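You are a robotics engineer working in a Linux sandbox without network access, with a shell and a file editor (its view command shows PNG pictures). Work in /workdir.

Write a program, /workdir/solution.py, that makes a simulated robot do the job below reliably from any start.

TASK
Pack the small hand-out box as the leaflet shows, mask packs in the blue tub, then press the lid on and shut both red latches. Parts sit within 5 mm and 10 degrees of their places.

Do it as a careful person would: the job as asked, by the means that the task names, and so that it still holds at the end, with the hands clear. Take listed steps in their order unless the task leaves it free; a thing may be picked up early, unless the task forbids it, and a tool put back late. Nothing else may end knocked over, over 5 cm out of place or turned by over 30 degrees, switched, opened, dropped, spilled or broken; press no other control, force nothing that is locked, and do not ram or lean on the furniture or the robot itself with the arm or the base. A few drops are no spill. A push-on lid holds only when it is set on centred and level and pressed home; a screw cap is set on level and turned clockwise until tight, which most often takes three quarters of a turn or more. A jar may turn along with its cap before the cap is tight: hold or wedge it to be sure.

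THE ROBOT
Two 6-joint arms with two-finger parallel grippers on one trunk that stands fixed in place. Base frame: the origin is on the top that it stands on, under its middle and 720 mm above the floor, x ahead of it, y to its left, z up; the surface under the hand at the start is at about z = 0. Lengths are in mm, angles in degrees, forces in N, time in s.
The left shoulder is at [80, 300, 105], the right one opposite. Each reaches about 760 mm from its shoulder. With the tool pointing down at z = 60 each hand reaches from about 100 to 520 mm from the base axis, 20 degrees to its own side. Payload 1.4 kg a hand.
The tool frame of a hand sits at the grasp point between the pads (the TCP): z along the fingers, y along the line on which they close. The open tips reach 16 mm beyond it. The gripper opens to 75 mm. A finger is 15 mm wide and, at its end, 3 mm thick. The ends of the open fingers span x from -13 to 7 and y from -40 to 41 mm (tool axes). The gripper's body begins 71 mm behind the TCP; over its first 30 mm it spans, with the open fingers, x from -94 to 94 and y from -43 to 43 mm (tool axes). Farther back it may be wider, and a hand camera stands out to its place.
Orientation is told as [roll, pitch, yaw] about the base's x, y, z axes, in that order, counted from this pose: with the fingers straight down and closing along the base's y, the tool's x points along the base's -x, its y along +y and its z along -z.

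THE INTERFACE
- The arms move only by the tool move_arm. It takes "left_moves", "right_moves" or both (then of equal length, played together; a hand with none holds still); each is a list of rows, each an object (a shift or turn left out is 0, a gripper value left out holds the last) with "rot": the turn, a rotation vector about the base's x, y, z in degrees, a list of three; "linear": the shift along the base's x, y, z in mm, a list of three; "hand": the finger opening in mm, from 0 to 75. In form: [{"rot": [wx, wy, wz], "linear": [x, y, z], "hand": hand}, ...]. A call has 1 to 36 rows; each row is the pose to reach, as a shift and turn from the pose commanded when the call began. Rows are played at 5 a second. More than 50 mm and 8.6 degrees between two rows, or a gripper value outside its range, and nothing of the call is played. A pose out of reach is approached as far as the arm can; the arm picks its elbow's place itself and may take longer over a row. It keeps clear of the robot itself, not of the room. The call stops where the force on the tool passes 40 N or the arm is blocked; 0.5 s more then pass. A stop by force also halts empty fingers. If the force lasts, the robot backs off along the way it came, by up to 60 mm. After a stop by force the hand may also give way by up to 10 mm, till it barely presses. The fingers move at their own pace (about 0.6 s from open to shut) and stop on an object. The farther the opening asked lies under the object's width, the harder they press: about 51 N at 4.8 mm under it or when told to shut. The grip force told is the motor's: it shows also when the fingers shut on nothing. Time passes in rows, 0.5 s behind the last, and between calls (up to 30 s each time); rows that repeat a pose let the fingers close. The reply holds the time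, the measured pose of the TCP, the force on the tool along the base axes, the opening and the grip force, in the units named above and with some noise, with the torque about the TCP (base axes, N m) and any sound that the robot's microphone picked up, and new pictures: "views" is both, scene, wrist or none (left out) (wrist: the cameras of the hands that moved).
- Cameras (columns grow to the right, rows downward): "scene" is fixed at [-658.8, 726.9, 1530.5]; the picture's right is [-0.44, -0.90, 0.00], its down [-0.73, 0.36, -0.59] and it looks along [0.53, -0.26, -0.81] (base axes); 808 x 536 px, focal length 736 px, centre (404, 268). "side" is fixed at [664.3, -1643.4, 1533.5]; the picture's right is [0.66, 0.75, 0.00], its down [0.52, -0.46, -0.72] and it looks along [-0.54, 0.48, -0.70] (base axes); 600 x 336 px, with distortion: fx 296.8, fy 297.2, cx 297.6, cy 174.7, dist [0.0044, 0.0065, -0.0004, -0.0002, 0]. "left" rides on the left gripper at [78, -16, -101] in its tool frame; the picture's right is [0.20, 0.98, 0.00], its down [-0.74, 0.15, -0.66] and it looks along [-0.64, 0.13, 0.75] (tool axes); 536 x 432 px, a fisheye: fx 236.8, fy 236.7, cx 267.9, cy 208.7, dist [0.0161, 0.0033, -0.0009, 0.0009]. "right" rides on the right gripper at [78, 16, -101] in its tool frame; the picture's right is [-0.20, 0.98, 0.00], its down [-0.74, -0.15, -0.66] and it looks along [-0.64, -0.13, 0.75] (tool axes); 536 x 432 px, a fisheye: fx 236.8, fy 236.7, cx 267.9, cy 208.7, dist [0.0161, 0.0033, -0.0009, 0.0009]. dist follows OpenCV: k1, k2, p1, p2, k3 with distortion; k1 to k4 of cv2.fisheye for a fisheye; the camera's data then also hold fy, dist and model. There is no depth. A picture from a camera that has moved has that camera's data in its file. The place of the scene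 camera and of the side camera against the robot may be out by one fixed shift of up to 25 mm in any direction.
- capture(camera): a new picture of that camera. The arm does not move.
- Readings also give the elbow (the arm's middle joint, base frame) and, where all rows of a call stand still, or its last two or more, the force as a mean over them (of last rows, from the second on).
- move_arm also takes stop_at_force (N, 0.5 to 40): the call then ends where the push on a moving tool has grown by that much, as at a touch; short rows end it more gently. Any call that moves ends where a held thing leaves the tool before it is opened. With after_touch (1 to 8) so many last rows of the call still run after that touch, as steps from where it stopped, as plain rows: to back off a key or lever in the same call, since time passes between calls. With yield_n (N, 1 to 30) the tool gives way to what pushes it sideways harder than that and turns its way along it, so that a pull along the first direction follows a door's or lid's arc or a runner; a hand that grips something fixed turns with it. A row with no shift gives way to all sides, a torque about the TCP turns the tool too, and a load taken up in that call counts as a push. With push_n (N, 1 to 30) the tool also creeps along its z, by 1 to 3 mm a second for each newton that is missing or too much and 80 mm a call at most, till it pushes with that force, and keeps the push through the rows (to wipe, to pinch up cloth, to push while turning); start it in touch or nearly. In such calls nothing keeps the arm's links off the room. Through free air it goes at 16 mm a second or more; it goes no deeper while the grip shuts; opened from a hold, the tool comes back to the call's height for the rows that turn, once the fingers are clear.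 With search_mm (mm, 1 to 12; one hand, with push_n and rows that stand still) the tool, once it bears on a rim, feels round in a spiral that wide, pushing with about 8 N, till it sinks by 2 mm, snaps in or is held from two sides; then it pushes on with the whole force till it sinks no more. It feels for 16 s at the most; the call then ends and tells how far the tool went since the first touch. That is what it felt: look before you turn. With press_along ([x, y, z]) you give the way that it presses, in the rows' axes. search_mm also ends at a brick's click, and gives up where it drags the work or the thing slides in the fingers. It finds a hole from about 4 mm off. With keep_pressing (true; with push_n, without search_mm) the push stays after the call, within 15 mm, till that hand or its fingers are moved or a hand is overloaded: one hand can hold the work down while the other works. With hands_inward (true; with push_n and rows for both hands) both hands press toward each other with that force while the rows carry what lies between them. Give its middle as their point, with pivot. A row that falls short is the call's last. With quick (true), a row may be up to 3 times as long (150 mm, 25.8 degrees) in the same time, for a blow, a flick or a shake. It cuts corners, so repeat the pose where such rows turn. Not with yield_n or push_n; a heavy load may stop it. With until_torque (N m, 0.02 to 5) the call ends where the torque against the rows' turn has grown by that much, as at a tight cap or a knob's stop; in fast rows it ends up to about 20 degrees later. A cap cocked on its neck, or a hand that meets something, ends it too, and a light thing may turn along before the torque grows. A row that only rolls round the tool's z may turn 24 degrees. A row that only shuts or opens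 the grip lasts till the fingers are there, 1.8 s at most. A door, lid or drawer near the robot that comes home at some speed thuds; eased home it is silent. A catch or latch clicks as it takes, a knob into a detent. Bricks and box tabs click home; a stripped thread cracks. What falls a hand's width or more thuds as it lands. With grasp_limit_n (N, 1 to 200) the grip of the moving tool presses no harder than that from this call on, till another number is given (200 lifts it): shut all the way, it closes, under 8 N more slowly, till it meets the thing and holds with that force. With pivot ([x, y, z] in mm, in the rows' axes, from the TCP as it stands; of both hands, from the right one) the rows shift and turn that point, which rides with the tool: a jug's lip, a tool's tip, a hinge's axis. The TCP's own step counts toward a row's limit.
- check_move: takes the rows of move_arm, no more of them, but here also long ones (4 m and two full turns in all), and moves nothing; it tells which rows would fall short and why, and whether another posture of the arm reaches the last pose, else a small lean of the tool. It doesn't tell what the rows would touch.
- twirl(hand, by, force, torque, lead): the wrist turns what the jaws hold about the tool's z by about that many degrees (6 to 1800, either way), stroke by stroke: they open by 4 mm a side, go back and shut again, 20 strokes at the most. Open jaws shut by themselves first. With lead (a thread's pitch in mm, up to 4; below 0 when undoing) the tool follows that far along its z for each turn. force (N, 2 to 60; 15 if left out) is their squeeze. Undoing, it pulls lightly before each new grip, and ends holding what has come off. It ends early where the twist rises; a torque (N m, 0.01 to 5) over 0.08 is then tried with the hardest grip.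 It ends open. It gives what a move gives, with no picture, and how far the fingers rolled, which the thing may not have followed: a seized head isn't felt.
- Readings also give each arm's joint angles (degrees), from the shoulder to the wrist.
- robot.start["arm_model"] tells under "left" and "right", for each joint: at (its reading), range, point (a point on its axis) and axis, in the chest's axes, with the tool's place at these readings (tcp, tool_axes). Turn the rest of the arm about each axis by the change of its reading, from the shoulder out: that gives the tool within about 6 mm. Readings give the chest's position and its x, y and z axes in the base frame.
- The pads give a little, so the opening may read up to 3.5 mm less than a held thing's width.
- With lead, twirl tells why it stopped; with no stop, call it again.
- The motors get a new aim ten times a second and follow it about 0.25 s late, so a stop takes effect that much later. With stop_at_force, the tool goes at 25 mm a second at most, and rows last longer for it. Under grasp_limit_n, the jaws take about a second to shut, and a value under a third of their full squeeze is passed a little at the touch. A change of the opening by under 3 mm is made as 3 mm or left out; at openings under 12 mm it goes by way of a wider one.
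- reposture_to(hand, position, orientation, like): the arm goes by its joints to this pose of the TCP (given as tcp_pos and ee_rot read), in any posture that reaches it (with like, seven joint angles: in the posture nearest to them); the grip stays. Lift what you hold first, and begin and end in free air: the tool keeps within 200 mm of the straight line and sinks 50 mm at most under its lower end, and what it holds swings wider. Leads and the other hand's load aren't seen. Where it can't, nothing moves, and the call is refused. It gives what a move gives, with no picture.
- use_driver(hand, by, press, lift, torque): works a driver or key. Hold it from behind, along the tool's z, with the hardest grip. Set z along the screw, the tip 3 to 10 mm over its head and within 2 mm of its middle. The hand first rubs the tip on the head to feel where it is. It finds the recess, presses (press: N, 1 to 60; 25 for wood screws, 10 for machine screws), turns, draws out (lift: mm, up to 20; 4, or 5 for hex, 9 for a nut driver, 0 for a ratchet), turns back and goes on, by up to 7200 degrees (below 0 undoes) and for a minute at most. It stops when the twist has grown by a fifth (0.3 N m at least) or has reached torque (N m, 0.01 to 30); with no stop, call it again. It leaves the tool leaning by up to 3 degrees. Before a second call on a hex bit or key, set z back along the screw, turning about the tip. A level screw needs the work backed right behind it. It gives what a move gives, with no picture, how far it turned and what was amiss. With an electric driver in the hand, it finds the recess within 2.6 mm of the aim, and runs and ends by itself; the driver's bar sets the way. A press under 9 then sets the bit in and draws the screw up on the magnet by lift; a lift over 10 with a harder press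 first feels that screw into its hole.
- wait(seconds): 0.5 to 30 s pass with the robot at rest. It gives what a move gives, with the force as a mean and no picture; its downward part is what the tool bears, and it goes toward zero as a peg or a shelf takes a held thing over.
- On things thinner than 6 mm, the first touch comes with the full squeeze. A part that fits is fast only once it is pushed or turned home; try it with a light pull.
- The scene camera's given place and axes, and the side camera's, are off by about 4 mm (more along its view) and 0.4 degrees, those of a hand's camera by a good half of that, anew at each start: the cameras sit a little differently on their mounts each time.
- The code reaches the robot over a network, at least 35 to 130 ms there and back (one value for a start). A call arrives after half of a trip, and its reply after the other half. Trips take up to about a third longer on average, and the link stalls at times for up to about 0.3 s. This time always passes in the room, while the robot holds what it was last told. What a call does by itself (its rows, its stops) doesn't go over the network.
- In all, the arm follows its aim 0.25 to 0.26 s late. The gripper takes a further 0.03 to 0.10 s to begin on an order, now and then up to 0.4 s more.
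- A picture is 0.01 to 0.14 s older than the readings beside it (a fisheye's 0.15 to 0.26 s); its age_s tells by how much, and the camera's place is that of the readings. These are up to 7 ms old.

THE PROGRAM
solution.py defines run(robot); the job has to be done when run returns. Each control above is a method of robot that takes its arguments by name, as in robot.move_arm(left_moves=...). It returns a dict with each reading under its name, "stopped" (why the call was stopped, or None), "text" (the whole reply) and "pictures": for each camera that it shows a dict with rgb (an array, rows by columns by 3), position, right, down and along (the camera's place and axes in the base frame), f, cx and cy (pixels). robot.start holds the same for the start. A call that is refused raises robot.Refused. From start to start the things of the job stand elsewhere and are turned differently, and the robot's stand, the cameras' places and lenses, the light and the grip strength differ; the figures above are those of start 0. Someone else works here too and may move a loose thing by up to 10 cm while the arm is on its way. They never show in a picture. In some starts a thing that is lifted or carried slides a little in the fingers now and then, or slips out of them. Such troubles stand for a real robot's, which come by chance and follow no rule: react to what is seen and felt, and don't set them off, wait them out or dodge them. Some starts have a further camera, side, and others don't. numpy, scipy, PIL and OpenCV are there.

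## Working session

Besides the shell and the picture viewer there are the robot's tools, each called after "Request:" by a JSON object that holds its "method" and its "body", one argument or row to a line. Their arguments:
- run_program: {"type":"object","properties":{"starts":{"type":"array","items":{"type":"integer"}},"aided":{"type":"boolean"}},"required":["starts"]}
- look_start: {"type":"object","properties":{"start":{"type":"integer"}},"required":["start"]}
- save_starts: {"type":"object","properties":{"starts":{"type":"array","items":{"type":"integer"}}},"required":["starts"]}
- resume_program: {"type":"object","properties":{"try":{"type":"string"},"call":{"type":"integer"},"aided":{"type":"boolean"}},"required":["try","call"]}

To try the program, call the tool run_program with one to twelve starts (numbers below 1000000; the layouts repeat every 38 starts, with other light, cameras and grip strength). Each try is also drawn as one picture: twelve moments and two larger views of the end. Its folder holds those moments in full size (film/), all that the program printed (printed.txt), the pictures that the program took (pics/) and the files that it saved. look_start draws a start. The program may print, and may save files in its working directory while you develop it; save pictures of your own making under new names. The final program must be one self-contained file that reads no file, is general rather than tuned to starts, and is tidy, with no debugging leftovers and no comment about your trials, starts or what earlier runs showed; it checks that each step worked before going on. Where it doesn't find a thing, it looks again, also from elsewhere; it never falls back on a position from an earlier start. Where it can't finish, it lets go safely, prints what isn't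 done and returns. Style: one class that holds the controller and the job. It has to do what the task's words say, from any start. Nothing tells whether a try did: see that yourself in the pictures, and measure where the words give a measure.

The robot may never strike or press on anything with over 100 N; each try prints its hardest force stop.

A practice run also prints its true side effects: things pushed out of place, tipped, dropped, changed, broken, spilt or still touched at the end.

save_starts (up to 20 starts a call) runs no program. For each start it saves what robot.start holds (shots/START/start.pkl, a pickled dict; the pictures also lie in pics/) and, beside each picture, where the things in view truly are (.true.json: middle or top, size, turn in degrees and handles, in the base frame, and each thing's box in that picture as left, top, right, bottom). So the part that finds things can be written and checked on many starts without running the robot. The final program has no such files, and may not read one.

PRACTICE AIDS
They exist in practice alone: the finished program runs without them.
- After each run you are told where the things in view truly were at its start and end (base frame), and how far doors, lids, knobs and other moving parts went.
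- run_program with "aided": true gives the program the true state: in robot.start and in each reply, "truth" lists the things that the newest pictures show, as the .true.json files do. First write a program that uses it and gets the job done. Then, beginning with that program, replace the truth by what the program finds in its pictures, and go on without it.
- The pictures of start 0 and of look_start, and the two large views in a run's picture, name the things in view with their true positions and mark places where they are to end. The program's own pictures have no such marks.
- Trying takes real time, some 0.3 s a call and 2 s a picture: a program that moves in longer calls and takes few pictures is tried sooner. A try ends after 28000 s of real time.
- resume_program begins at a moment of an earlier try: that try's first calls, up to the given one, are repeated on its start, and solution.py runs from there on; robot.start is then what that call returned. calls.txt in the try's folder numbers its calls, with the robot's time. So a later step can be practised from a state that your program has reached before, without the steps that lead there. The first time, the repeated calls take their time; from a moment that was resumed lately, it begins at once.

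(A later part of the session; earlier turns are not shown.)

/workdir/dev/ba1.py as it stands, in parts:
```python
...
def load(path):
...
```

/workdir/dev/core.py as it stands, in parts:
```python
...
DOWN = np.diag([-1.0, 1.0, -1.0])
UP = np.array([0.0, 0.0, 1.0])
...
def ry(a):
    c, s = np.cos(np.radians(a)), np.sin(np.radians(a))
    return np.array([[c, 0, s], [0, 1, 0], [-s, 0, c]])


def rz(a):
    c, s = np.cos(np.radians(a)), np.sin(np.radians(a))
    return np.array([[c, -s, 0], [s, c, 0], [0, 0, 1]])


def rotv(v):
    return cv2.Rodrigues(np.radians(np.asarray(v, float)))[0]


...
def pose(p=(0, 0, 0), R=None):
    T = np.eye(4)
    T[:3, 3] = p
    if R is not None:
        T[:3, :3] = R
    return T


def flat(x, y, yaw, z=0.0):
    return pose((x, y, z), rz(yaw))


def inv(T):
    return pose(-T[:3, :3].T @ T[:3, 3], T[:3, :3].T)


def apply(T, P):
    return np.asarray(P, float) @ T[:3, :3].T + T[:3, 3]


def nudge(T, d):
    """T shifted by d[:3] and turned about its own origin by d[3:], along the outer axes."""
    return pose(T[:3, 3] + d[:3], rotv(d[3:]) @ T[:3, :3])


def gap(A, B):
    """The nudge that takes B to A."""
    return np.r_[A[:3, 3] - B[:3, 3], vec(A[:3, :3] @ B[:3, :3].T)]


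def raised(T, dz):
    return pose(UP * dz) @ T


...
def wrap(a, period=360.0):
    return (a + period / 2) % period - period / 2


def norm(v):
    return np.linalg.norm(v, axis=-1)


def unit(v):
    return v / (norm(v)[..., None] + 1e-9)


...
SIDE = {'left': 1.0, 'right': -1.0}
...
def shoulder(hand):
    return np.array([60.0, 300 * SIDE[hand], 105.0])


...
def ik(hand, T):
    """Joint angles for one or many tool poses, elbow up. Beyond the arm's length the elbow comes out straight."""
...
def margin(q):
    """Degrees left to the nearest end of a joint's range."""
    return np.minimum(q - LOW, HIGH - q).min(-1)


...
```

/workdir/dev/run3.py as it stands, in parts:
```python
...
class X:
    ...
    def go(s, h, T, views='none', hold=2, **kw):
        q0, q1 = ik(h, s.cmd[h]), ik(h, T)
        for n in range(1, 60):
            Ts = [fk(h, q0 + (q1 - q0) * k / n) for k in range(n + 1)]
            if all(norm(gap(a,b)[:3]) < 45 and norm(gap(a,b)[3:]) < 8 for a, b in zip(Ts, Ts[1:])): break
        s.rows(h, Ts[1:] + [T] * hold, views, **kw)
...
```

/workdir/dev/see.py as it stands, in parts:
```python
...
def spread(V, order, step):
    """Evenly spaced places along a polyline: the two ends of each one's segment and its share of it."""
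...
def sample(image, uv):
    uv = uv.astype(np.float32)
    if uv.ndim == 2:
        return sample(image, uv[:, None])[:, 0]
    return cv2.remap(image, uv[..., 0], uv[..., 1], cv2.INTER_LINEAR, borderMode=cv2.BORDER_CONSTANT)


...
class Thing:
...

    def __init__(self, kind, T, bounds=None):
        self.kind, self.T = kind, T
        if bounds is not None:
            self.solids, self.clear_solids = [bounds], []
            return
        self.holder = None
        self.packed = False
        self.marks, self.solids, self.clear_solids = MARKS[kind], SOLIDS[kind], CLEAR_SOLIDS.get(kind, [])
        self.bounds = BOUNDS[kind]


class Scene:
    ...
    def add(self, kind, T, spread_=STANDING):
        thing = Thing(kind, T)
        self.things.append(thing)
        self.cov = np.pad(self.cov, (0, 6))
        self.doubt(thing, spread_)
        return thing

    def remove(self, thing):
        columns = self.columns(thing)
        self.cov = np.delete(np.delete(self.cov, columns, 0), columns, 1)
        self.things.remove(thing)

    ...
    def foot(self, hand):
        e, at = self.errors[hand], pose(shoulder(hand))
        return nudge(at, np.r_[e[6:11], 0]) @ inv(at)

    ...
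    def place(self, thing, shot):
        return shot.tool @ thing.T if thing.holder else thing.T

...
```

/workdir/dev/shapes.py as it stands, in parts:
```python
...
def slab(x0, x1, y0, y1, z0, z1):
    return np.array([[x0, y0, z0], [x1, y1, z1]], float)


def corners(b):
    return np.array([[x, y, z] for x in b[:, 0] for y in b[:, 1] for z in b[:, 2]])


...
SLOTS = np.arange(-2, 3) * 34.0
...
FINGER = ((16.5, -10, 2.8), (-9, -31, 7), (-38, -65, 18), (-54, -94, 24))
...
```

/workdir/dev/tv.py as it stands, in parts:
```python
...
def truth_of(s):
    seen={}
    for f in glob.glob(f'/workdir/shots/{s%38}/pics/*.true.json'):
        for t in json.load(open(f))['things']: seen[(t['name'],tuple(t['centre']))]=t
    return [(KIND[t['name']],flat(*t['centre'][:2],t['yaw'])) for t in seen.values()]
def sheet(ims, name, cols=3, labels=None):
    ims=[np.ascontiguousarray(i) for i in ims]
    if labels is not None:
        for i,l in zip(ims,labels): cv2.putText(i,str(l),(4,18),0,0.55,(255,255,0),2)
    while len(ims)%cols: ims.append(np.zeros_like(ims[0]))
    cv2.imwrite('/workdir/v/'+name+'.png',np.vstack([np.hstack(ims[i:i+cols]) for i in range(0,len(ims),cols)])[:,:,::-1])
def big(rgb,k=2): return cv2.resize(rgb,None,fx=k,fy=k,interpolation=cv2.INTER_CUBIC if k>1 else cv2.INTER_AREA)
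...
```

View /workdir/v/a.png

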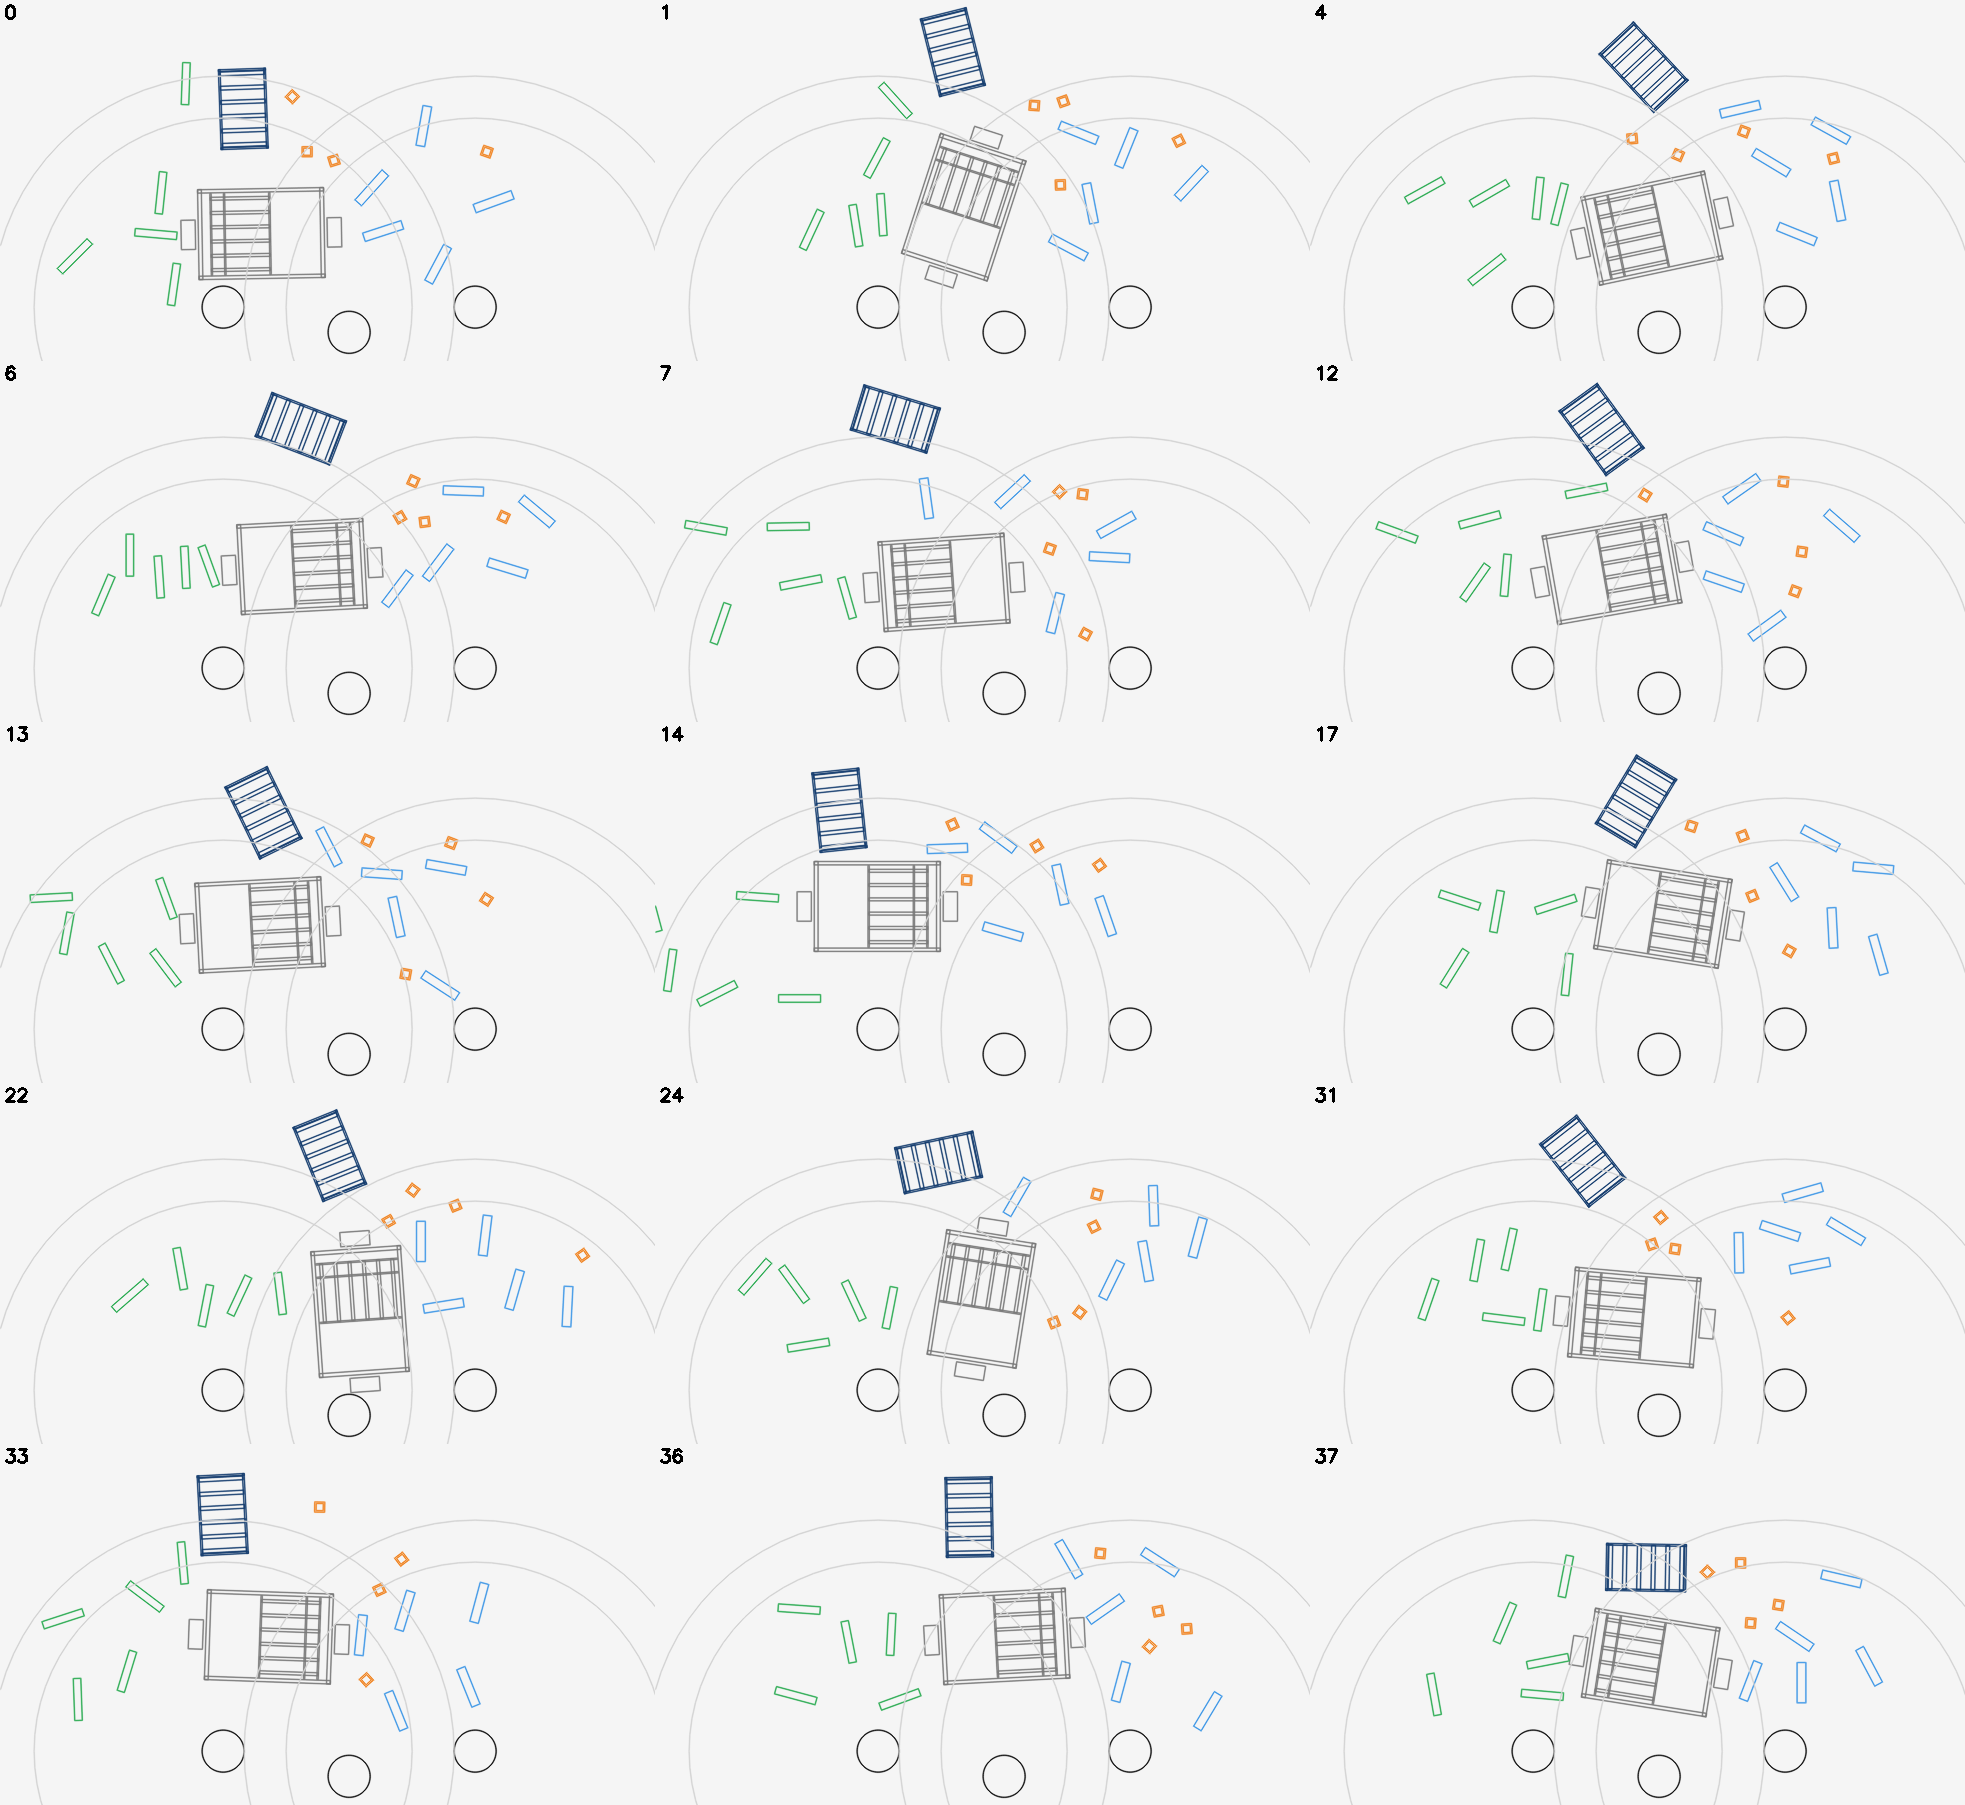

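```bash
cd /workdir/dev; cat > a.py <<'E'
from tv import *
out={};ims=[]
for s in range(38):
    st=pickle.load(open(f'../shots/{s}/start.pkl','rb')); p=st['pictures']['scene']
    X,Y=np.meshgrid(np.arange(820,300,-2.),np.arange(900,150,-2.),indexing='ij'); P=np.dstack([X,Y,0*X+28])-p['position']
    Q=P@np.column_stack([p['right'],p['down'],p['along']]); xy=Q[...,:2]/Q[...,2:]
    if 'dist' in p and len(p['dist'])==5: r2=(xy**2).sum(-1,keepdims=True); xy=xy*(1+p['dist'][0]*r2+p['dist'][1]*r2**2)
    uv=xy*p['f']+(p['cx'],p['cy']); im=sample(p['rgb'],uv); f=im.astype(float)
    m=((f[...,0]-f[...,1])/(f.mean(2)+15)>0.42)&((f[...,1]-f[...,2])/(f.mean(2)+15)<0.25)&(X>440)&(Y>260)
    n,lab,stt,cen=cv2.connectedComponentsWithStats(m.astype(np.uint8)); best=None
    for i in range(1,n):
        pts=np.c_[X[lab==i],Y[lab==i]]
        if len(pts)<120: continue
        w,v=np.linalg.eigh(np.cov(pts.T)); L=np.sqrt(12*w[1])
        if 95<L<160 and (best is None or len(pts)>best[0]): best=(len(pts),pts.mean(0),np.degrees(np.arctan2(v[1,1],v[0,1]))%180)
    if best:
        out[s]=(*best[1],best[2]); d=best[1]-(60,300)
        print(s,best[1].round(),round(best[2]),'r',round(norm(d)),'off radial',round(wrap(best[2]-np.degrees(np.arctan2(d[1],d[0])),180)),end=' | ')
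    ims.append(big(im,0.62))
pickle.dump(out,open('lids.pkl','wb')); sheet(ims,'a',8,range(38))
E
python3 a.py
```

```text
0 [605. 598.] 15 r 621 off radial -14 | 7 [607. 558.] 90 r 605 off radial 65 | 8 [605. 466.] 88 r 569 off radial 71 | 10 [622. 553.] 169 r 616 off radial -36 | 11 [605. 565.] 4 r 606 off radial -22 | 12 [633. 493.] 107 r 605 off radial 89 | 13 [594. 497.] 178 r 570 off radial -23 | 15 [602. 591.] 2 r 616 off radial -26 | 18 [605. 305.] 30 r 545 off radial 29 | 20 [572. 571.] 85 r 580 off radial 57 | 21 [623. 588.] 59 r 632 off radial 32 | 23 [660. 578.] 95 r 662 off radial 70 | 25 [562. 403.] 93 r 512 off radial 81 | 27 [599. 633.] 96 r 634 off radial 65 | 32 [547. 677.] 118 r 616 off radial 80 | 33 [672. 612.] 87 r 687 off radial 60 | 
```

View /workdir/v/a.png

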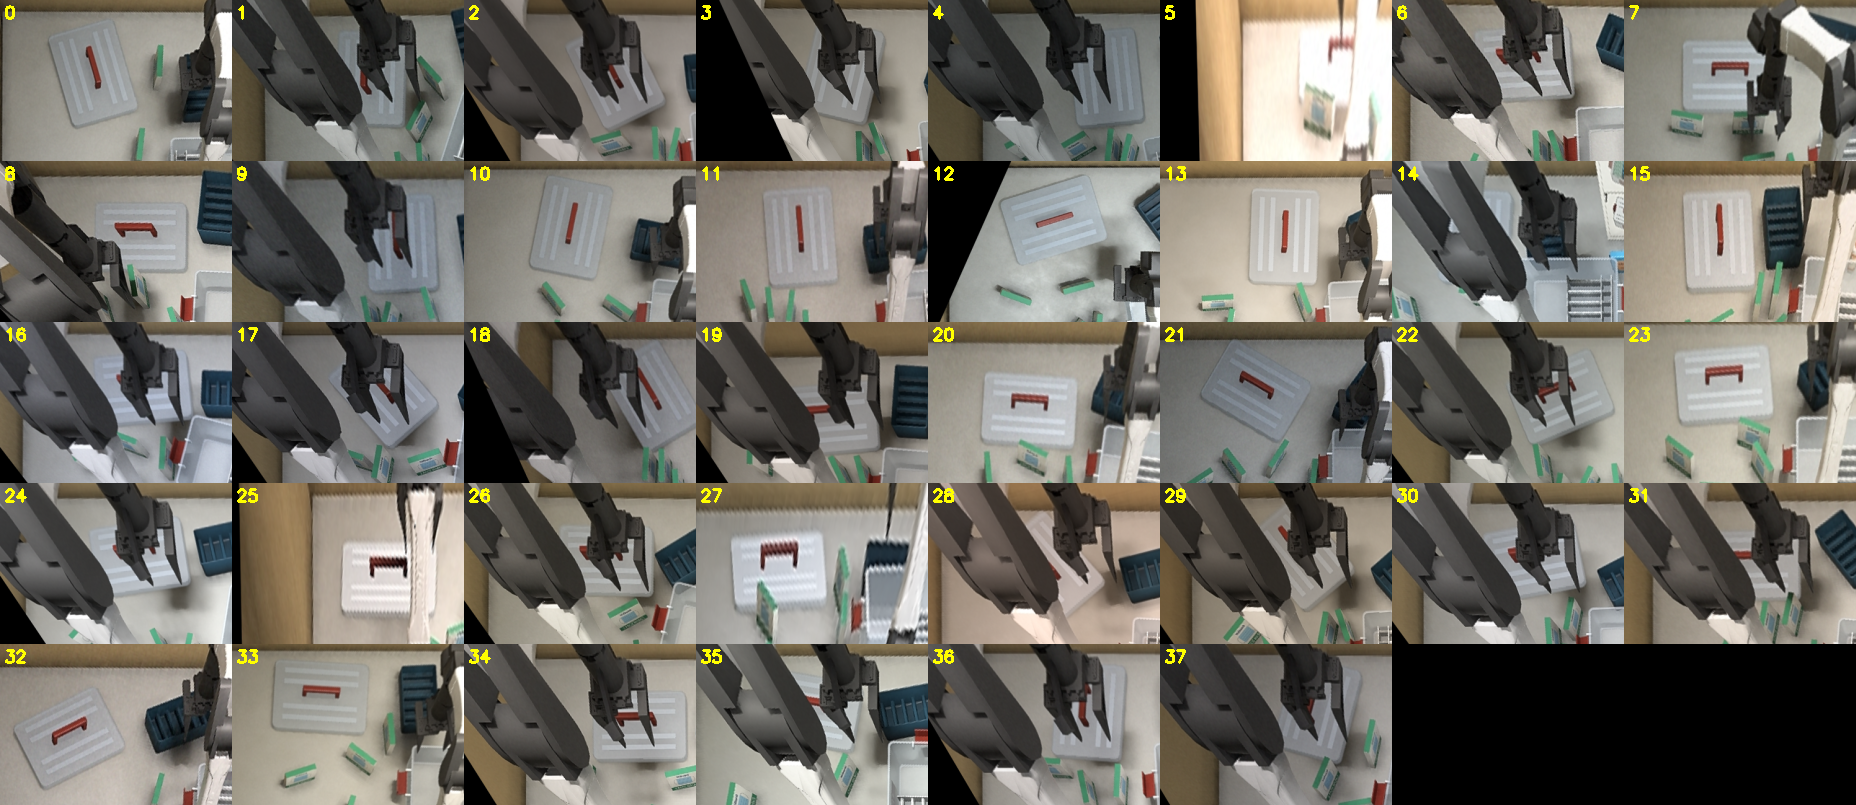

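```bash
cd /workdir/dev; cat > plan.py <<'E'
from find import *

# ---------------------------------------------------------------- planning

# How far each kind goes straight down into its place.
ENTRY = {'tub': 50.0, 'mask': 46.0, 'wipes': 30.0, 'bottle': 30.0, 'lid': 14.0}
# The gap at each pad on the way to a thing and after letting it go.
OPEN = {'tub': 9.0, 'mask': 7.0, 'wipes': 7.0, 'bottle': 7.0, 'lid': 9.0}
RELEASE = 3.0
# How far the hand may lean across its closing line when it takes a thing; the thing then tips to meet the pads.
LEANS = {'tub': (0, 12, 22, 32, 42), 'mask': (0, -12, 12, -22, 22, -32, 32), 'bottle': (0,), 'lid': (0, -10, 10)}
LEANS['wipes'] = LEANS['mask']
DRAG_LEANS = (0, -12, 12, -24, 24, -34, 34, -44, 44)
# The camera mast and the arms' feet.
FIXTURES = [slab(-50, 50, -50, 50, 0, 95), slab(-90, 20, -22, 22, 0, 700)] + [
    b + (60, y, 0) for y in (-300, 300) for b in (slab(-40, 40, -105, 105, 0, 22), slab(-55, 55, -55, 55, 0, 140))]


class Grip:
    """A way to take a thing: the tool's pose G in the thing's frame, and the thickness between the pads."""

    def __init__(self, at, yaw, tilt, thickness, cost, reach, flip=0):
        self.at, self.across = np.array(at, float), rz(yaw)[:, 1]
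        self.G = pose(at, rz(yaw + flip) @ ry(tilt) @ DOWN) @ pose((0, 0, -reach))
        self.thickness, self.cost = thickness, cost + (tilt / 30) ** 2

    def leaned(self, lean):
        return pose(self.at, rotv(lean * np.cross(UP, self.across))) @ pose(-self.at) @ self.G

    def opening(self, kind, lean):
        return self.thickness + 2 * OPEN[kind] + 14 * abs(np.sin(np.radians(lean)))


TILTS = np.arange(-42, 43, 7)
GRIPS = {
    'bottle': [Grip((0, 0, 58), 0, t, 17.5, 0, 7) for t in TILTS],
    'lid': [Grip((x, 0, 31), 0, t, 15, abs(x) / 15, 3) for t in TILTS for x in (0, -15, 15, -30, 30)],
    'tub': [Grip((54, y, 37), -90, t, 3, abs(y) / 40, 6, f) for t in TILTS[1:-1] for f in (0, 180) for y in np.arange(-72, 73, 18)]
           + [Grip((x, 93, 37), 0, t, 3, 1 + abs(x) / 40, 6, f) for t in TILTS[1:-1] for f in (0, 180) for x in (0, -25, 25)],
    **{kind: [Grip((x, 0, 47), 0, t, thickness, (x / 25) ** 2, 5) for t in TILTS for x in (0, -17, 17, -32, 32)]
       for kind, thickness in (('mask', 18), ('wipes', 21))},
}


def turns(kind):
    """The turns that leave a thing looking the same."""
    return np.array([flat(0, 0, a) for a in range(0, 360, 15 if kind == 'bottle' else 180)])


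def hand_points(width):
    """Points on the hand, each with the room that it wants."""
    along, back, thick = np.array(FINGER).T
    points = []
    for z in (16.5, 10, 4, -2, -9, -16, -23, -30, -38, -46, -54, -70):
        b, t = np.interp(-z, -along, back), np.interp(-z, -along, thick)
        points += [(x, s * (width / 2 + y), z, max(0, -z / 14 - 1)) for x in np.linspace(7, b, 2 + int((7 - b) / 14))
                   for s in (1, -1) for y in ((0, t) if x in (7, b) else (t,))]
    points += [(x, y, -78, 8) for x in (-90, -65, -40, -15, 5) for y in (-40, 0, 40)]
    points += [(80, y, -103, 22) for y in (-14, 14)] + [(35, 0, -108, 20)] + [(-44, 0, z, 48) for z in (-120, -165)]
    return np.array(points, float)


def thing_points(thing, T):
    """Points round the bottom and the top of a thing at T."""
    low, high = thing.bounds
    V = corners(np.array([low, high if thing.kind != 'lid' else high * (1, 1, 0.3)]))
    parts = [spread(V, np.array([0, 2, 6, 4, 0]) + k, 14.0) for k in (0, 1)]
    P = np.vstack([V] + [V[a] + (V[b] - V[a]) * f for a, b, f in parts])
    return np.c_[apply(T, P), np.zeros(len(P))]


def carried(Ts, points):
    return np.swapaxes(Ts[:, :3, :3] @ points[:, :3].T, 1, 2) + Ts[:, None, :3, 3]


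class Room:
    """Solids on the table as upright prisms. One that is as long as it is wide counts as round."""

    def __init__(self, placed):
        self.prisms = []
        for solids, T in [(FIXTURES, np.eye(4))] + placed:
            axis = T[:3, np.argmin(np.abs(T[2, :2]) + (0, 0.2))]
            R = rz(np.degrees(np.arctan2(axis[1], axis[0])))
            for solid in solids:
                P = apply(T, corners(solid)) @ R
                half = np.ptp(P, axis=0)[:2] / 2
                radius = half.min() if np.ptp(half) < 1 else 0
                self.prisms.append((R[:2, :2], (P.max(0) + P.min(0))[:2] / 2, half - radius, radius, P[:, 2].max()))

    def clearance(self, Ts, points, enough=12.0):
        """For each pose, the least room that the points riding on it have."""
        P = carried(Ts, points)
        low = P[..., 2] - points[:, 3]
        lowest, span = low.min(1), (norm(points[:, :3]) + points[:, 3]).max() + enough
        out = np.minimum(lowest + 1, enough)
        for R, middle, half, radius, top in self.prisms:
            near = np.flatnonzero((lowest < top + enough) & (np.max(np.abs(Ts[:, :2, 3] @ R - middle) - half, 1) < span + radius))
            i, j = np.nonzero(low[near] < top + enough)
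            if len(i):
                x, y = (np.abs(P[near[i], j, :2] @ R - middle) - half).T
                aside = np.where((x > 0) & (y > 0), np.hypot(x, y), np.maximum(x, y)) - radius - points[j, 3]
                np.minimum.at(out, near[i], np.maximum(aside, low[near[i], j] - top))
        return out


def leaflet_depth(Ts, points):
    """How deep the points come into the region where the leaflet stands."""
    P = carried(Ts, points)
    return np.max(np.minimum(P[..., 0] + points[:, 3] - 550 - 0.4 * P[..., 2], 200 - P[..., 1]), 1).clip(0)


class Carry:
    """One trip of a thing: who takes it and how, and where it goes. Both turns are of its like turns."""

    def __init__(self, cost=np.inf, hand=None, thing=None, grip=None, lean=0, turn=None, place=None, end_turn=None, drag=False):
        self.cost, self.hand, self.thing, self.grip, self.lean = cost, hand, thing, grip, lean
        self.turn, self.place, self.end_turn, self.drag = turn, place, end_turn, drag


def cheapest(carries):
    return min(carries, key=lambda carry: carry.cost, default=Carry())


class Planner(Finder):
    """A scene that can also work out how to carry its things."""

    def standing(self, *without):
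        return [(t.solids + t.clear_solids, t.T) for t in self.things if not t.holder and t not in without]

    def readings(self, hand, Ts):
        return ik(hand, inv(self.foot(hand)) @ Ts) - self.errors[hand][:6]

    def eased(self, hand, T):
        """T, with the tool pitched outward as far as the wrist needs it."""
        axis = unit(np.cross(T[:3, 3] - shoulder(hand), UP))
        tries = np.array([nudge(T, np.r_[0, 0, 0, a * axis]) for a in range(0, 44, 2)])
        return tries[np.argmax(np.minimum(margin(self.readings(hand, tries)), 4))]

    def visit_costs(self, hand, Ts, room, width, straight):
        """What it costs to come down to each of the tool poses; infinite where the arm can't."""
        shape, Ts = Ts.shape[:-2], Ts.reshape(-1, 4, 4)
        q = self.readings(hand, Ts)
        slack = np.minimum(margin(q), margin(self.readings(hand, raised(Ts, straight))))
        cost, points = np.full(len(Ts), np.inf), hand_points(width)
        possible = np.flatnonzero((slack > 2) & (np.abs(q[:, 0]) < 112))
        for k in np.array_split(possible, 1 + len(possible) // 1000) if len(possible) else []:
            clear = room.clearance(Ts[k], points)
            cost[k] = np.where(clear > 1.2, 6 / clear.clip(1) + 4 / slack[k] + (np.maximum(55 - q[k, 2], 0) / 20) ** 2
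                               + (q[k, 5] / 130) ** 4 + leaflet_depth(Ts[k], points) / 15, np.inf)
        return cost.reshape(shape)

    def options(self, hand, kind, places, room, use, width, straight, lean=0):
        """For each place and grip: the cost of the best of the like turns, and that turn."""
        S = turns(kind)
        cost = np.full((len(places), len(GRIPS[kind]), len(S)), np.inf)
        if len(use):
            Ts = np.array(places)[:, None, None] @ S[None, None] @ np.array([GRIPS[kind][g].leaned(lean) for g in use])[None, :, None]
            cost[:, use] = self.visit_costs(hand, Ts, room, width, straight)
        return cost.min(2), S[cost.argmin(2)]

    def takes(self, hand, thing, use, leans):
        """For each grip: the cost of taking a thing where it is, with the best turn and lean."""
        kind = thing.kind
        room = Room(self.standing() if kind in ('tub', 'lid') else self.standing(thing))
        found = [self.options(hand, kind, [thing.T], room, use, GRIPS[kind][0].opening(kind, lean), 25, lean) for lean in leans]
        cost = np.array([c[0] + (lean / 14) ** 2 for (c, _), lean in zip(found, leans)])
        best = cost.argmin(0)
        return cost.min(0) + [g.cost for g in GRIPS[kind]], [found[i][1][0, g] for g, i in enumerate(best)], np.array(leans)[best]

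    def puts(self, hand, thing, places, use=None, straight=None, lean=0):
        use = range(len(GRIPS[thing.kind])) if use is None else use
        return self.options(hand, thing.kind, places, Room(self.standing(thing)), use, GRIPS[thing.kind][0].thickness + 2 * RELEASE,
                            ENTRY[thing.kind] if straight is None else straight, lean)

    def direct(self, things, places):
        """The cheapest way to carry one of the things to one of the places."""
        kind, found = things[0].kind, []
        for hand in SIDE:
            put, ends = self.puts(hand, things[0], places)
            for thing in things:
                take, starts, leans = self.takes(hand, thing, np.flatnonzero(np.isfinite(put).any(0)), LEANS[kind])
                p, g = np.unravel_index(np.argmin(put + take), put.shape)
                found.append(Carry(put[p, g] + take[g], hand, thing, GRIPS[kind][g], leans[g], starts[g], places[p], ends[p, g]))
        return cheapest(found)

    def free(self, thing, Ts):
        """Which of the poses leave room on the table all round a thing."""
        points = thing_points(thing, np.eye(4))
        points = np.vstack([points, points * (0.5, 0.5, 1, 1)]) * (1, 1, 0, 0) + (0, 0, 20, 0)
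        others = [t for t in self.things if not t.holder and t is not thing]
        room = Room([([b * (1, 1, 9) for b in t.solids + [t.bounds]], t.T) for t in others if t.T[2, 2] > 0.9]
                    + [([t.bounds], raised(t.T, 50)) for t in others if t.T[2, 2] <= 0.9])
        return room.clearance(Ts, points, 20) > 14

    def spots(self, thing):
        """Poses where a thing can be stood for a new grip: on the table and, for the tub, on the empty rack."""
        yaws = {'bottle': [0], 'tub': range(0, 180, 20), 'lid': range(0, 180, 20)}.get(thing.kind, range(0, 180, 30))
        spots = np.array([flat(x, y, a) for x in range(130, 540, 40) for y in range(-400, 600, 40) for a in yaws])
        spots = spots[leaflet_depth(spots, thing_points(thing, np.eye(4))) == 0]
        spots = spots[self.free(thing, spots)]
        box = next(t for t in self.things if t.kind == 'box')
        spots = spots[np.argsort(norm(spots[:, :2, 3] - box.T[:2, 3]) + 0.3 * norm(spots[:, :2, 3] - thing.T[:2, 3]))][:600]
        spots = list(spots[np.random.default_rng(0).permutation(len(spots))[:150]])
        if thing.kind == 'tub' and not any(t.packed for t in self.things):
            spots += [box.T @ flat(14, 0, a, 28.2) for a in (70, 80, 90, 100, 110)]
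        return spots

    def drags(self, thing):
        """Poses to which a thing can be slid toward the arms."""
        ends = []
        for d in [(x, y, 0, 0, 0, a) for x in range(-280, -20, 50) for y in range(-150, 151, 50) for a in range(-60, 61, 20)]:
            way = np.array([nudge(thing.T, np.multiply(d, f)) for f in (0.3, 0.65, 1)])
            ends.append(way)
        ends = np.array(ends)
        return list(ends[self.free(thing, ends.reshape(-1, 4, 4)).reshape(-1, 3).all(1), 2])

    def onward(self, thing, spots, places):
        """What it would cost to carry a thing on from each of the spots."""
        kind, cost = thing.kind, 25 + norm(np.array(spots)[:, :2, 3] - places[0][:2, 3]) / 30
        for hand in SIDE:
            put = self.puts(hand, thing, places)[0].min(0) + [g.cost for g in GRIPS[kind]]
            use = [g for g in np.argsort(put)[:14] if put[g] < np.inf]
            take = self.options(hand, kind, spots, Room(self.standing(thing)), use, GRIPS[kind][0].opening(kind, 0), 25)[0]
            cost = np.minimum(cost, (take + put).min(1))
        return cost

    def relay(self, thing, places):
        """The cheapest first trip of a way over a free spot."""
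        kind, spots, found = thing.kind, self.spots(thing), []
        onward = self.onward(thing, spots, places) if spots else None
        for hand in SIDE if spots else []:
            take, starts, leans = self.takes(hand, thing, range(len(GRIPS[kind])), LEANS[kind])
            put, ends = self.puts(hand, thing, spots, [g for g in np.argsort(take)[:24] if take[g] < np.inf], 15)
            total = put + take + onward[:, None]
            p, g = np.unravel_index(np.argmin(total), total.shape)
            found.append(Carry(total[p, g], hand, thing, GRIPS[kind][g], leans[g], starts[g], spots[p], ends[p, g]))
        return cheapest(found)

    def slide(self, thing, places):
        """The cheapest way to draw a thing nearer over the table."""
        kind, ends, found = thing.kind, np.array(self.drags(thing)), []
        if not len(ends):
            return Carry()
        onward = self.onward(thing, ends, places) + np.array([norm(gap(T, thing.T)) for T in ends]) / 100
        for hand in SIDE:
            take, starts, leans = self.takes(hand, thing, range(len(GRIPS[kind])), DRAG_LEANS)
            for g in [g for g in np.argsort(take)[:6] if take[g] < np.inf]:
                tools = ends @ starts[g] @ GRIPS[kind][g].leaned(leans[g])
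                total = self.visit_costs(hand, tools, Room(self.standing(thing)), 35, 20) + onward + take[g] / 2
                p = np.argmin(total)
                found.append(Carry(total[p], hand, thing, GRIPS[kind][g], leans[g], starts[g], ends[p], starts[g], drag=True))
        return cheapest(found)

    def choose(self, things, places):
        """The next trip that brings one of the things to one of the places, or nearer to it."""
        best = self.direct(things, places)
        if best.cost < 11:
            return best
        things = sorted(things, key=lambda t: norm(t.T[:2, 3] - places[0][:2, 3]))
        other = Carry()
        for thing in things:
            if other.cost > 20:
                other = cheapest([other, self.relay(thing, places)] + [self.slide(thing, places) for _ in range(thing.kind == 'lid')])
        return other if other.cost + 3 < best.cost else best
E
python3 - <<'E'
s=open('/workdir/dev/see.py').read()
s=s.replace("""    def __init__(self, kind, T, bounds=None):
        self.kind, self.T = kind, T
        if bounds is not None:
            self.solids, self.clear_solids = [bounds], []
            return""","""    def __init__(self, kind, T):
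        self.kind, self.T = kind, T""")
open('/workdir/dev/see.py','w').write(s)
E
cat > t3.py <<'E'
from tv import *
from plan import *
start=pickle.load(open('../shots/0/start.pkl','rb')); LIDS=pickle.load(open('lids.pkl','rb'))
def setup(s,seed=0):
    rng=np.random.default_rng(s+100*seed); sc=Planner(start)
    for h in SIDE: sc.errors[h][3]=rng.normal()*2.5
    for k,T in truth_of(s): sc.add(k,T)
    for i in range(400):
        lid=sc.add('lid',flat(*LIDS[s]) if s in LIDS and i==0 else flat(rng.uniform(570,650),rng.uniform(350,620),rng.uniform(0,180)))
        if sc.free(lid,lid.T[None])[0] or s in LIDS or i==399: break
        sc.remove(lid)
    return sc
def sim(s,seed=0,kinds=('tub','mask','wipes','bottle','lid')):
    sc=setup(s,seed); box=[t for t in sc.things if t.kind=='box'][0]; out=[]
    for kind in ('tub','mask','wipes','bottle','lid'):
        places={'tub':[flat(-79,0,0,4)],'mask':[flat(-79,y,0,7) for y in SLOTS],'wipes':[flat(33.3,y,0,4) for y in SLOTS],'bottle':[flat(103.2,y,0,4) for y in SLOTS],'lid':[flat(0,0,0,70)]}[kind]
        places=[box.T@p for p in places]; todo=[t for t in sc.things if t.kind==kind]; o=kind[0]+':'; n=0
        while todo and n<len(todo)+8 and kind in kinds:
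            n+=1; c=sc.choose(todo,places)
            if c.cost==np.inf: o+=' FAIL%s'%[t.T[:2,3].round().tolist() for t in todo]; break
            c.thing.T=c.place; final=[i for i,p in enumerate(places) if p is c.place]
            o+=' %s%s%.0f%s'%('' if final else '>' if c.drag else '^' if c.place[2,3]>9 else '~',c.hand[0].upper(),c.cost,'/%d'%abs(c.lean) if c.lean else '')
            if final: places.pop(final[0]); todo.remove(c.thing); c.thing.packed=True
        for t in todo: t.T=places.pop()
        out.append(o)
    return out
if __name__=='__main__':
    for s in eval(sys.argv[1]):
        t0=time.time(); o=sim(s,*eval(sys.argv[2]) if len(sys.argv)>2 else ()); print(s,'%.0fs'%(time.time()-t0),' | '.join(o),flush=True)
E
cat > all3.sh <<'E'
export OMP_NUM_THREADS=1; python3 t3.py 'range(0,38,2)' $1 > o1.txt &  python3 t3.py 'range(1,38,2)' $1 > o2.txt; wait; cat o1.txt o2.txt | sort -n
E
bash all3.sh
```

```text
0 5s t: L5 | m: L1 L1 L2 L2 L3 | w: L2 L2 L3/12 R4 R4 | b: L2 L2 L3 ~R3 L2 | l: L4
1 4s t: ~L10/12 L4 | m: L1 L1 L2 L2 L2 | w: L2 R2 R2 R3 L9/32 | b: R2 R2 R3 R3 | l: L4
2 3s t: L5/12 | m: L1 L2 L2 L3/12 L4 | w: R1 R2 R2 R3 R3 | b: R2 R2 R2 R2 | l: L3
3 3s t: L4/12 | m: L1 L1 L2 L3 L3 | w: R1 R2 R3 R3 L7/22 | b: R2 R2 R2 R2 | l: L4
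4 4s t: L10/22 | m: L2 L2 L2 L2 L2 | w: R1 R2 R2 R3 R4/12 | b: R2 R2 R2 L2 | l: FAIL[[648.0, 372.0]]
5 4s t: R6 | m: L2 L2 L2 L3 ~L4 R2 | w: R1 R2 R3 R3 R3 | b: R2 R2 R2 R2 | l: FAIL[[574.0, 620.0]]
6 3s t: L8/12 | m: L1 L1 L2 L2 L3 | w: R1 L2 R3 R3 R4 | b: R2 R2 R2 R2 | l: L3
7 4s t: L6/22 | m: L1 L2 L2 L2 L3 | w: L1 L2 R3 R4 L4 | b: L2 L2 R3 R3 | l: >L8/12 L2
8 3s t: ~L7 L4 | m: L2 L2 L2 L2 L4/12 | w: R2 R2 R3 R3 R4/12 | b: R2 R2 R2 L2 | l: L6/10
9 5s t: ~L6 L4 | m: L1 L2 L2 L2 R2 | w: R1 R1 R2 R3 R3 | b: R2 R2 R2 R3 | l: FAIL[[618.0, 560.0]]
10 3s t: L4 | m: L2 L2 L2 L2 L3 | w: L2 R2 R3 R3 R4 | b: L2 L2 R2 R2 | l: L6
11 3s t: L4 | m: L1 L1 L2 L2 L3 | w: R2 R2 R3 R3 L3 | b: L2 R2 L2 L2 | l: L4
12 6s t: ~L8 L4 | m: L1 L1 L2 L2 L2 | w: R1 R2 R2 R3 R5 | b: L2 R2 R2 R2 | l: FAIL[[633.0, 493.0]]
13 4s t: ^L5 L4 | m: L1 L1 L2 L2 L3 | w: L2 L2 R4 L4 R7 | b: L2 R2 R2 R3 | l: L3
14 3s t: L7 | m: L1 L2 L2 L3/12 L6/22 | w: L2 L2/12 L4/12 L5/12 L8/32 | b: L2 L2 R3 L3 | l: L8/10
15 3s t: L7 | m: L2 L2 L2 L2 L2 | w: R2 L2 R3 L4/12 R8/22 | b: L2 L2 R3 L4 | l: L4
16 5s t: L4/12 | m: L2 L2 L2 L2 L3 | w: R2 R2 R3 R3 R4 | b: L2 R2 R2 R2 | l: FAIL[[647.0, 616.0]]
17 3s t: R10/22 | m: L1 L2 L2 L2 L3 | w: R1 R1 R2 R3 R3 | b: R2 R2 R2 R2 | l: L3
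18 4s t: R12/22 | m: R2 L2 L2 L3 R9/32 | w: R1 R1 R2 R3/12 R3/12 | b: R2 R2 R3 R3 | l: L3
19 5s t: L7 | m: L2 L2 L2 L2 L3/12 | w: R2 R2 R2 R3 R3 | b: L2 L2 R2 R2 | l: FAIL[[627.0, 561.0]]
20 3s t: L5 | m: L2 L2 L2 L2 L3 | w: L2 R2 R4 R4 R6/12 | b: L2 R2 R2 R2 | l: L5
21 3s t: L6/12 | m: L2 L2 L2 L3/12 L8 | w: L1 L2 R3 L4/12 R7 | b: L2 R2 R2 L2 | l: L6/10
22 4s t: L11/22 | m: L2 L2 L2 L2 L3 | w: R1 R1 R2 R2 R3 | b: R2 R2 R2 R2 | l: L5
23 4s t: L6/12 | m: L2 L2 L2 L2 L3 | w: L2 L2 R3 R4 R7/12 | b: L2 L2 R2 R2 | l: FAIL[[660.0, 578.0]]
24 5s t: L6 | m: L1 L1 L2 L2 L2 | w: R1 R2 R2 R3 L5 | b: L2 R2 R2 R2 | l: FAIL[[616.0, 487.0]]
25 4s t: R5/12 | m: R2 L2 L2 L3 ~L4 R2 | w: R1 R2 R2 R3 R3 | b: R2 R2 R2 R2 | l: L5/10
26 3s t: L6/12 | m: L2 L2 L2 L2 L3 | w: R2 R2 R3 R3 R4 | b: R2 R2 R2 R2 | l: L4
27 4s t: L4 | m: L1 L2 L2 L3 L4 | w: L2 L2 L4 R4 R9 | b: L2 L2 R2 R2 | l: FAIL[[599.0, 633.0]]
28 3s t: L6 | m: L2 L2 L2 L2 L2 | w: R2 R2 R3 R3 R4 | b: R2 R2 R2 L2 | l: L5
29 3s t: R7/22 | m: L1 L1 L2 L2 L2 | w: R2 L2 R3 R3 R4 | b: R2 R2 R2 R3 | l: L3
30 3s t: L4/12 | m: L1 L1 L2 L2 L2 | w: R1 R2 R2 R3/12 R3 | b: L1 R2 R2 R2 | l: L5
31 5s t: L6/12 | m: L1 L1 L2 L2 L3 | w: R1 R2 R3 R3 R4 | b: R2 R2 R2 R2 | l: FAIL[[624.0, 478.0]]
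32 5s t: L4 | m: L1 L1 L2 L2 L5 | w: L2 R2 R3 R4 L5 | b: L2 R3 L3 R3 | l: FAIL[[547.0, 677.0]]
33 5s t: ^L6 L4 | m: L2 L2 L2 L2 L3 | w: L2 R3 R3 L6/12 L8/32 | b: L2 R2 R2 L10 | l: FAIL[[672.0, 612.0]]
34 5s t: ^L7 R4 | m: R2 L2 L2 L2 L4 | w: R1 R1 R2 R2 R3 | b: R2 R2 R3 R7 | l: L6/10
35 3s t: L4/12 | m: L1 L2 L2 L2 L3/12 | w: L1 R2 R3 R4 ~R4 L2 | b: R2 R2 R2 R2 | l: L6
36 5s t: ~L7/12 L4 | m: L1 L2 L2 L2 L3 | w: R1 R2 R2 R3 R3 | b: R2 R2 R2 R2 | l: FAIL[[642.0, 459.0]]
37 3s t: R6/12 | m: L1 L2 L2 L2 L2 | w: R1 R2 R3 R3 R4/12 | b: R2 R2 R2 R2 | l: L3
```

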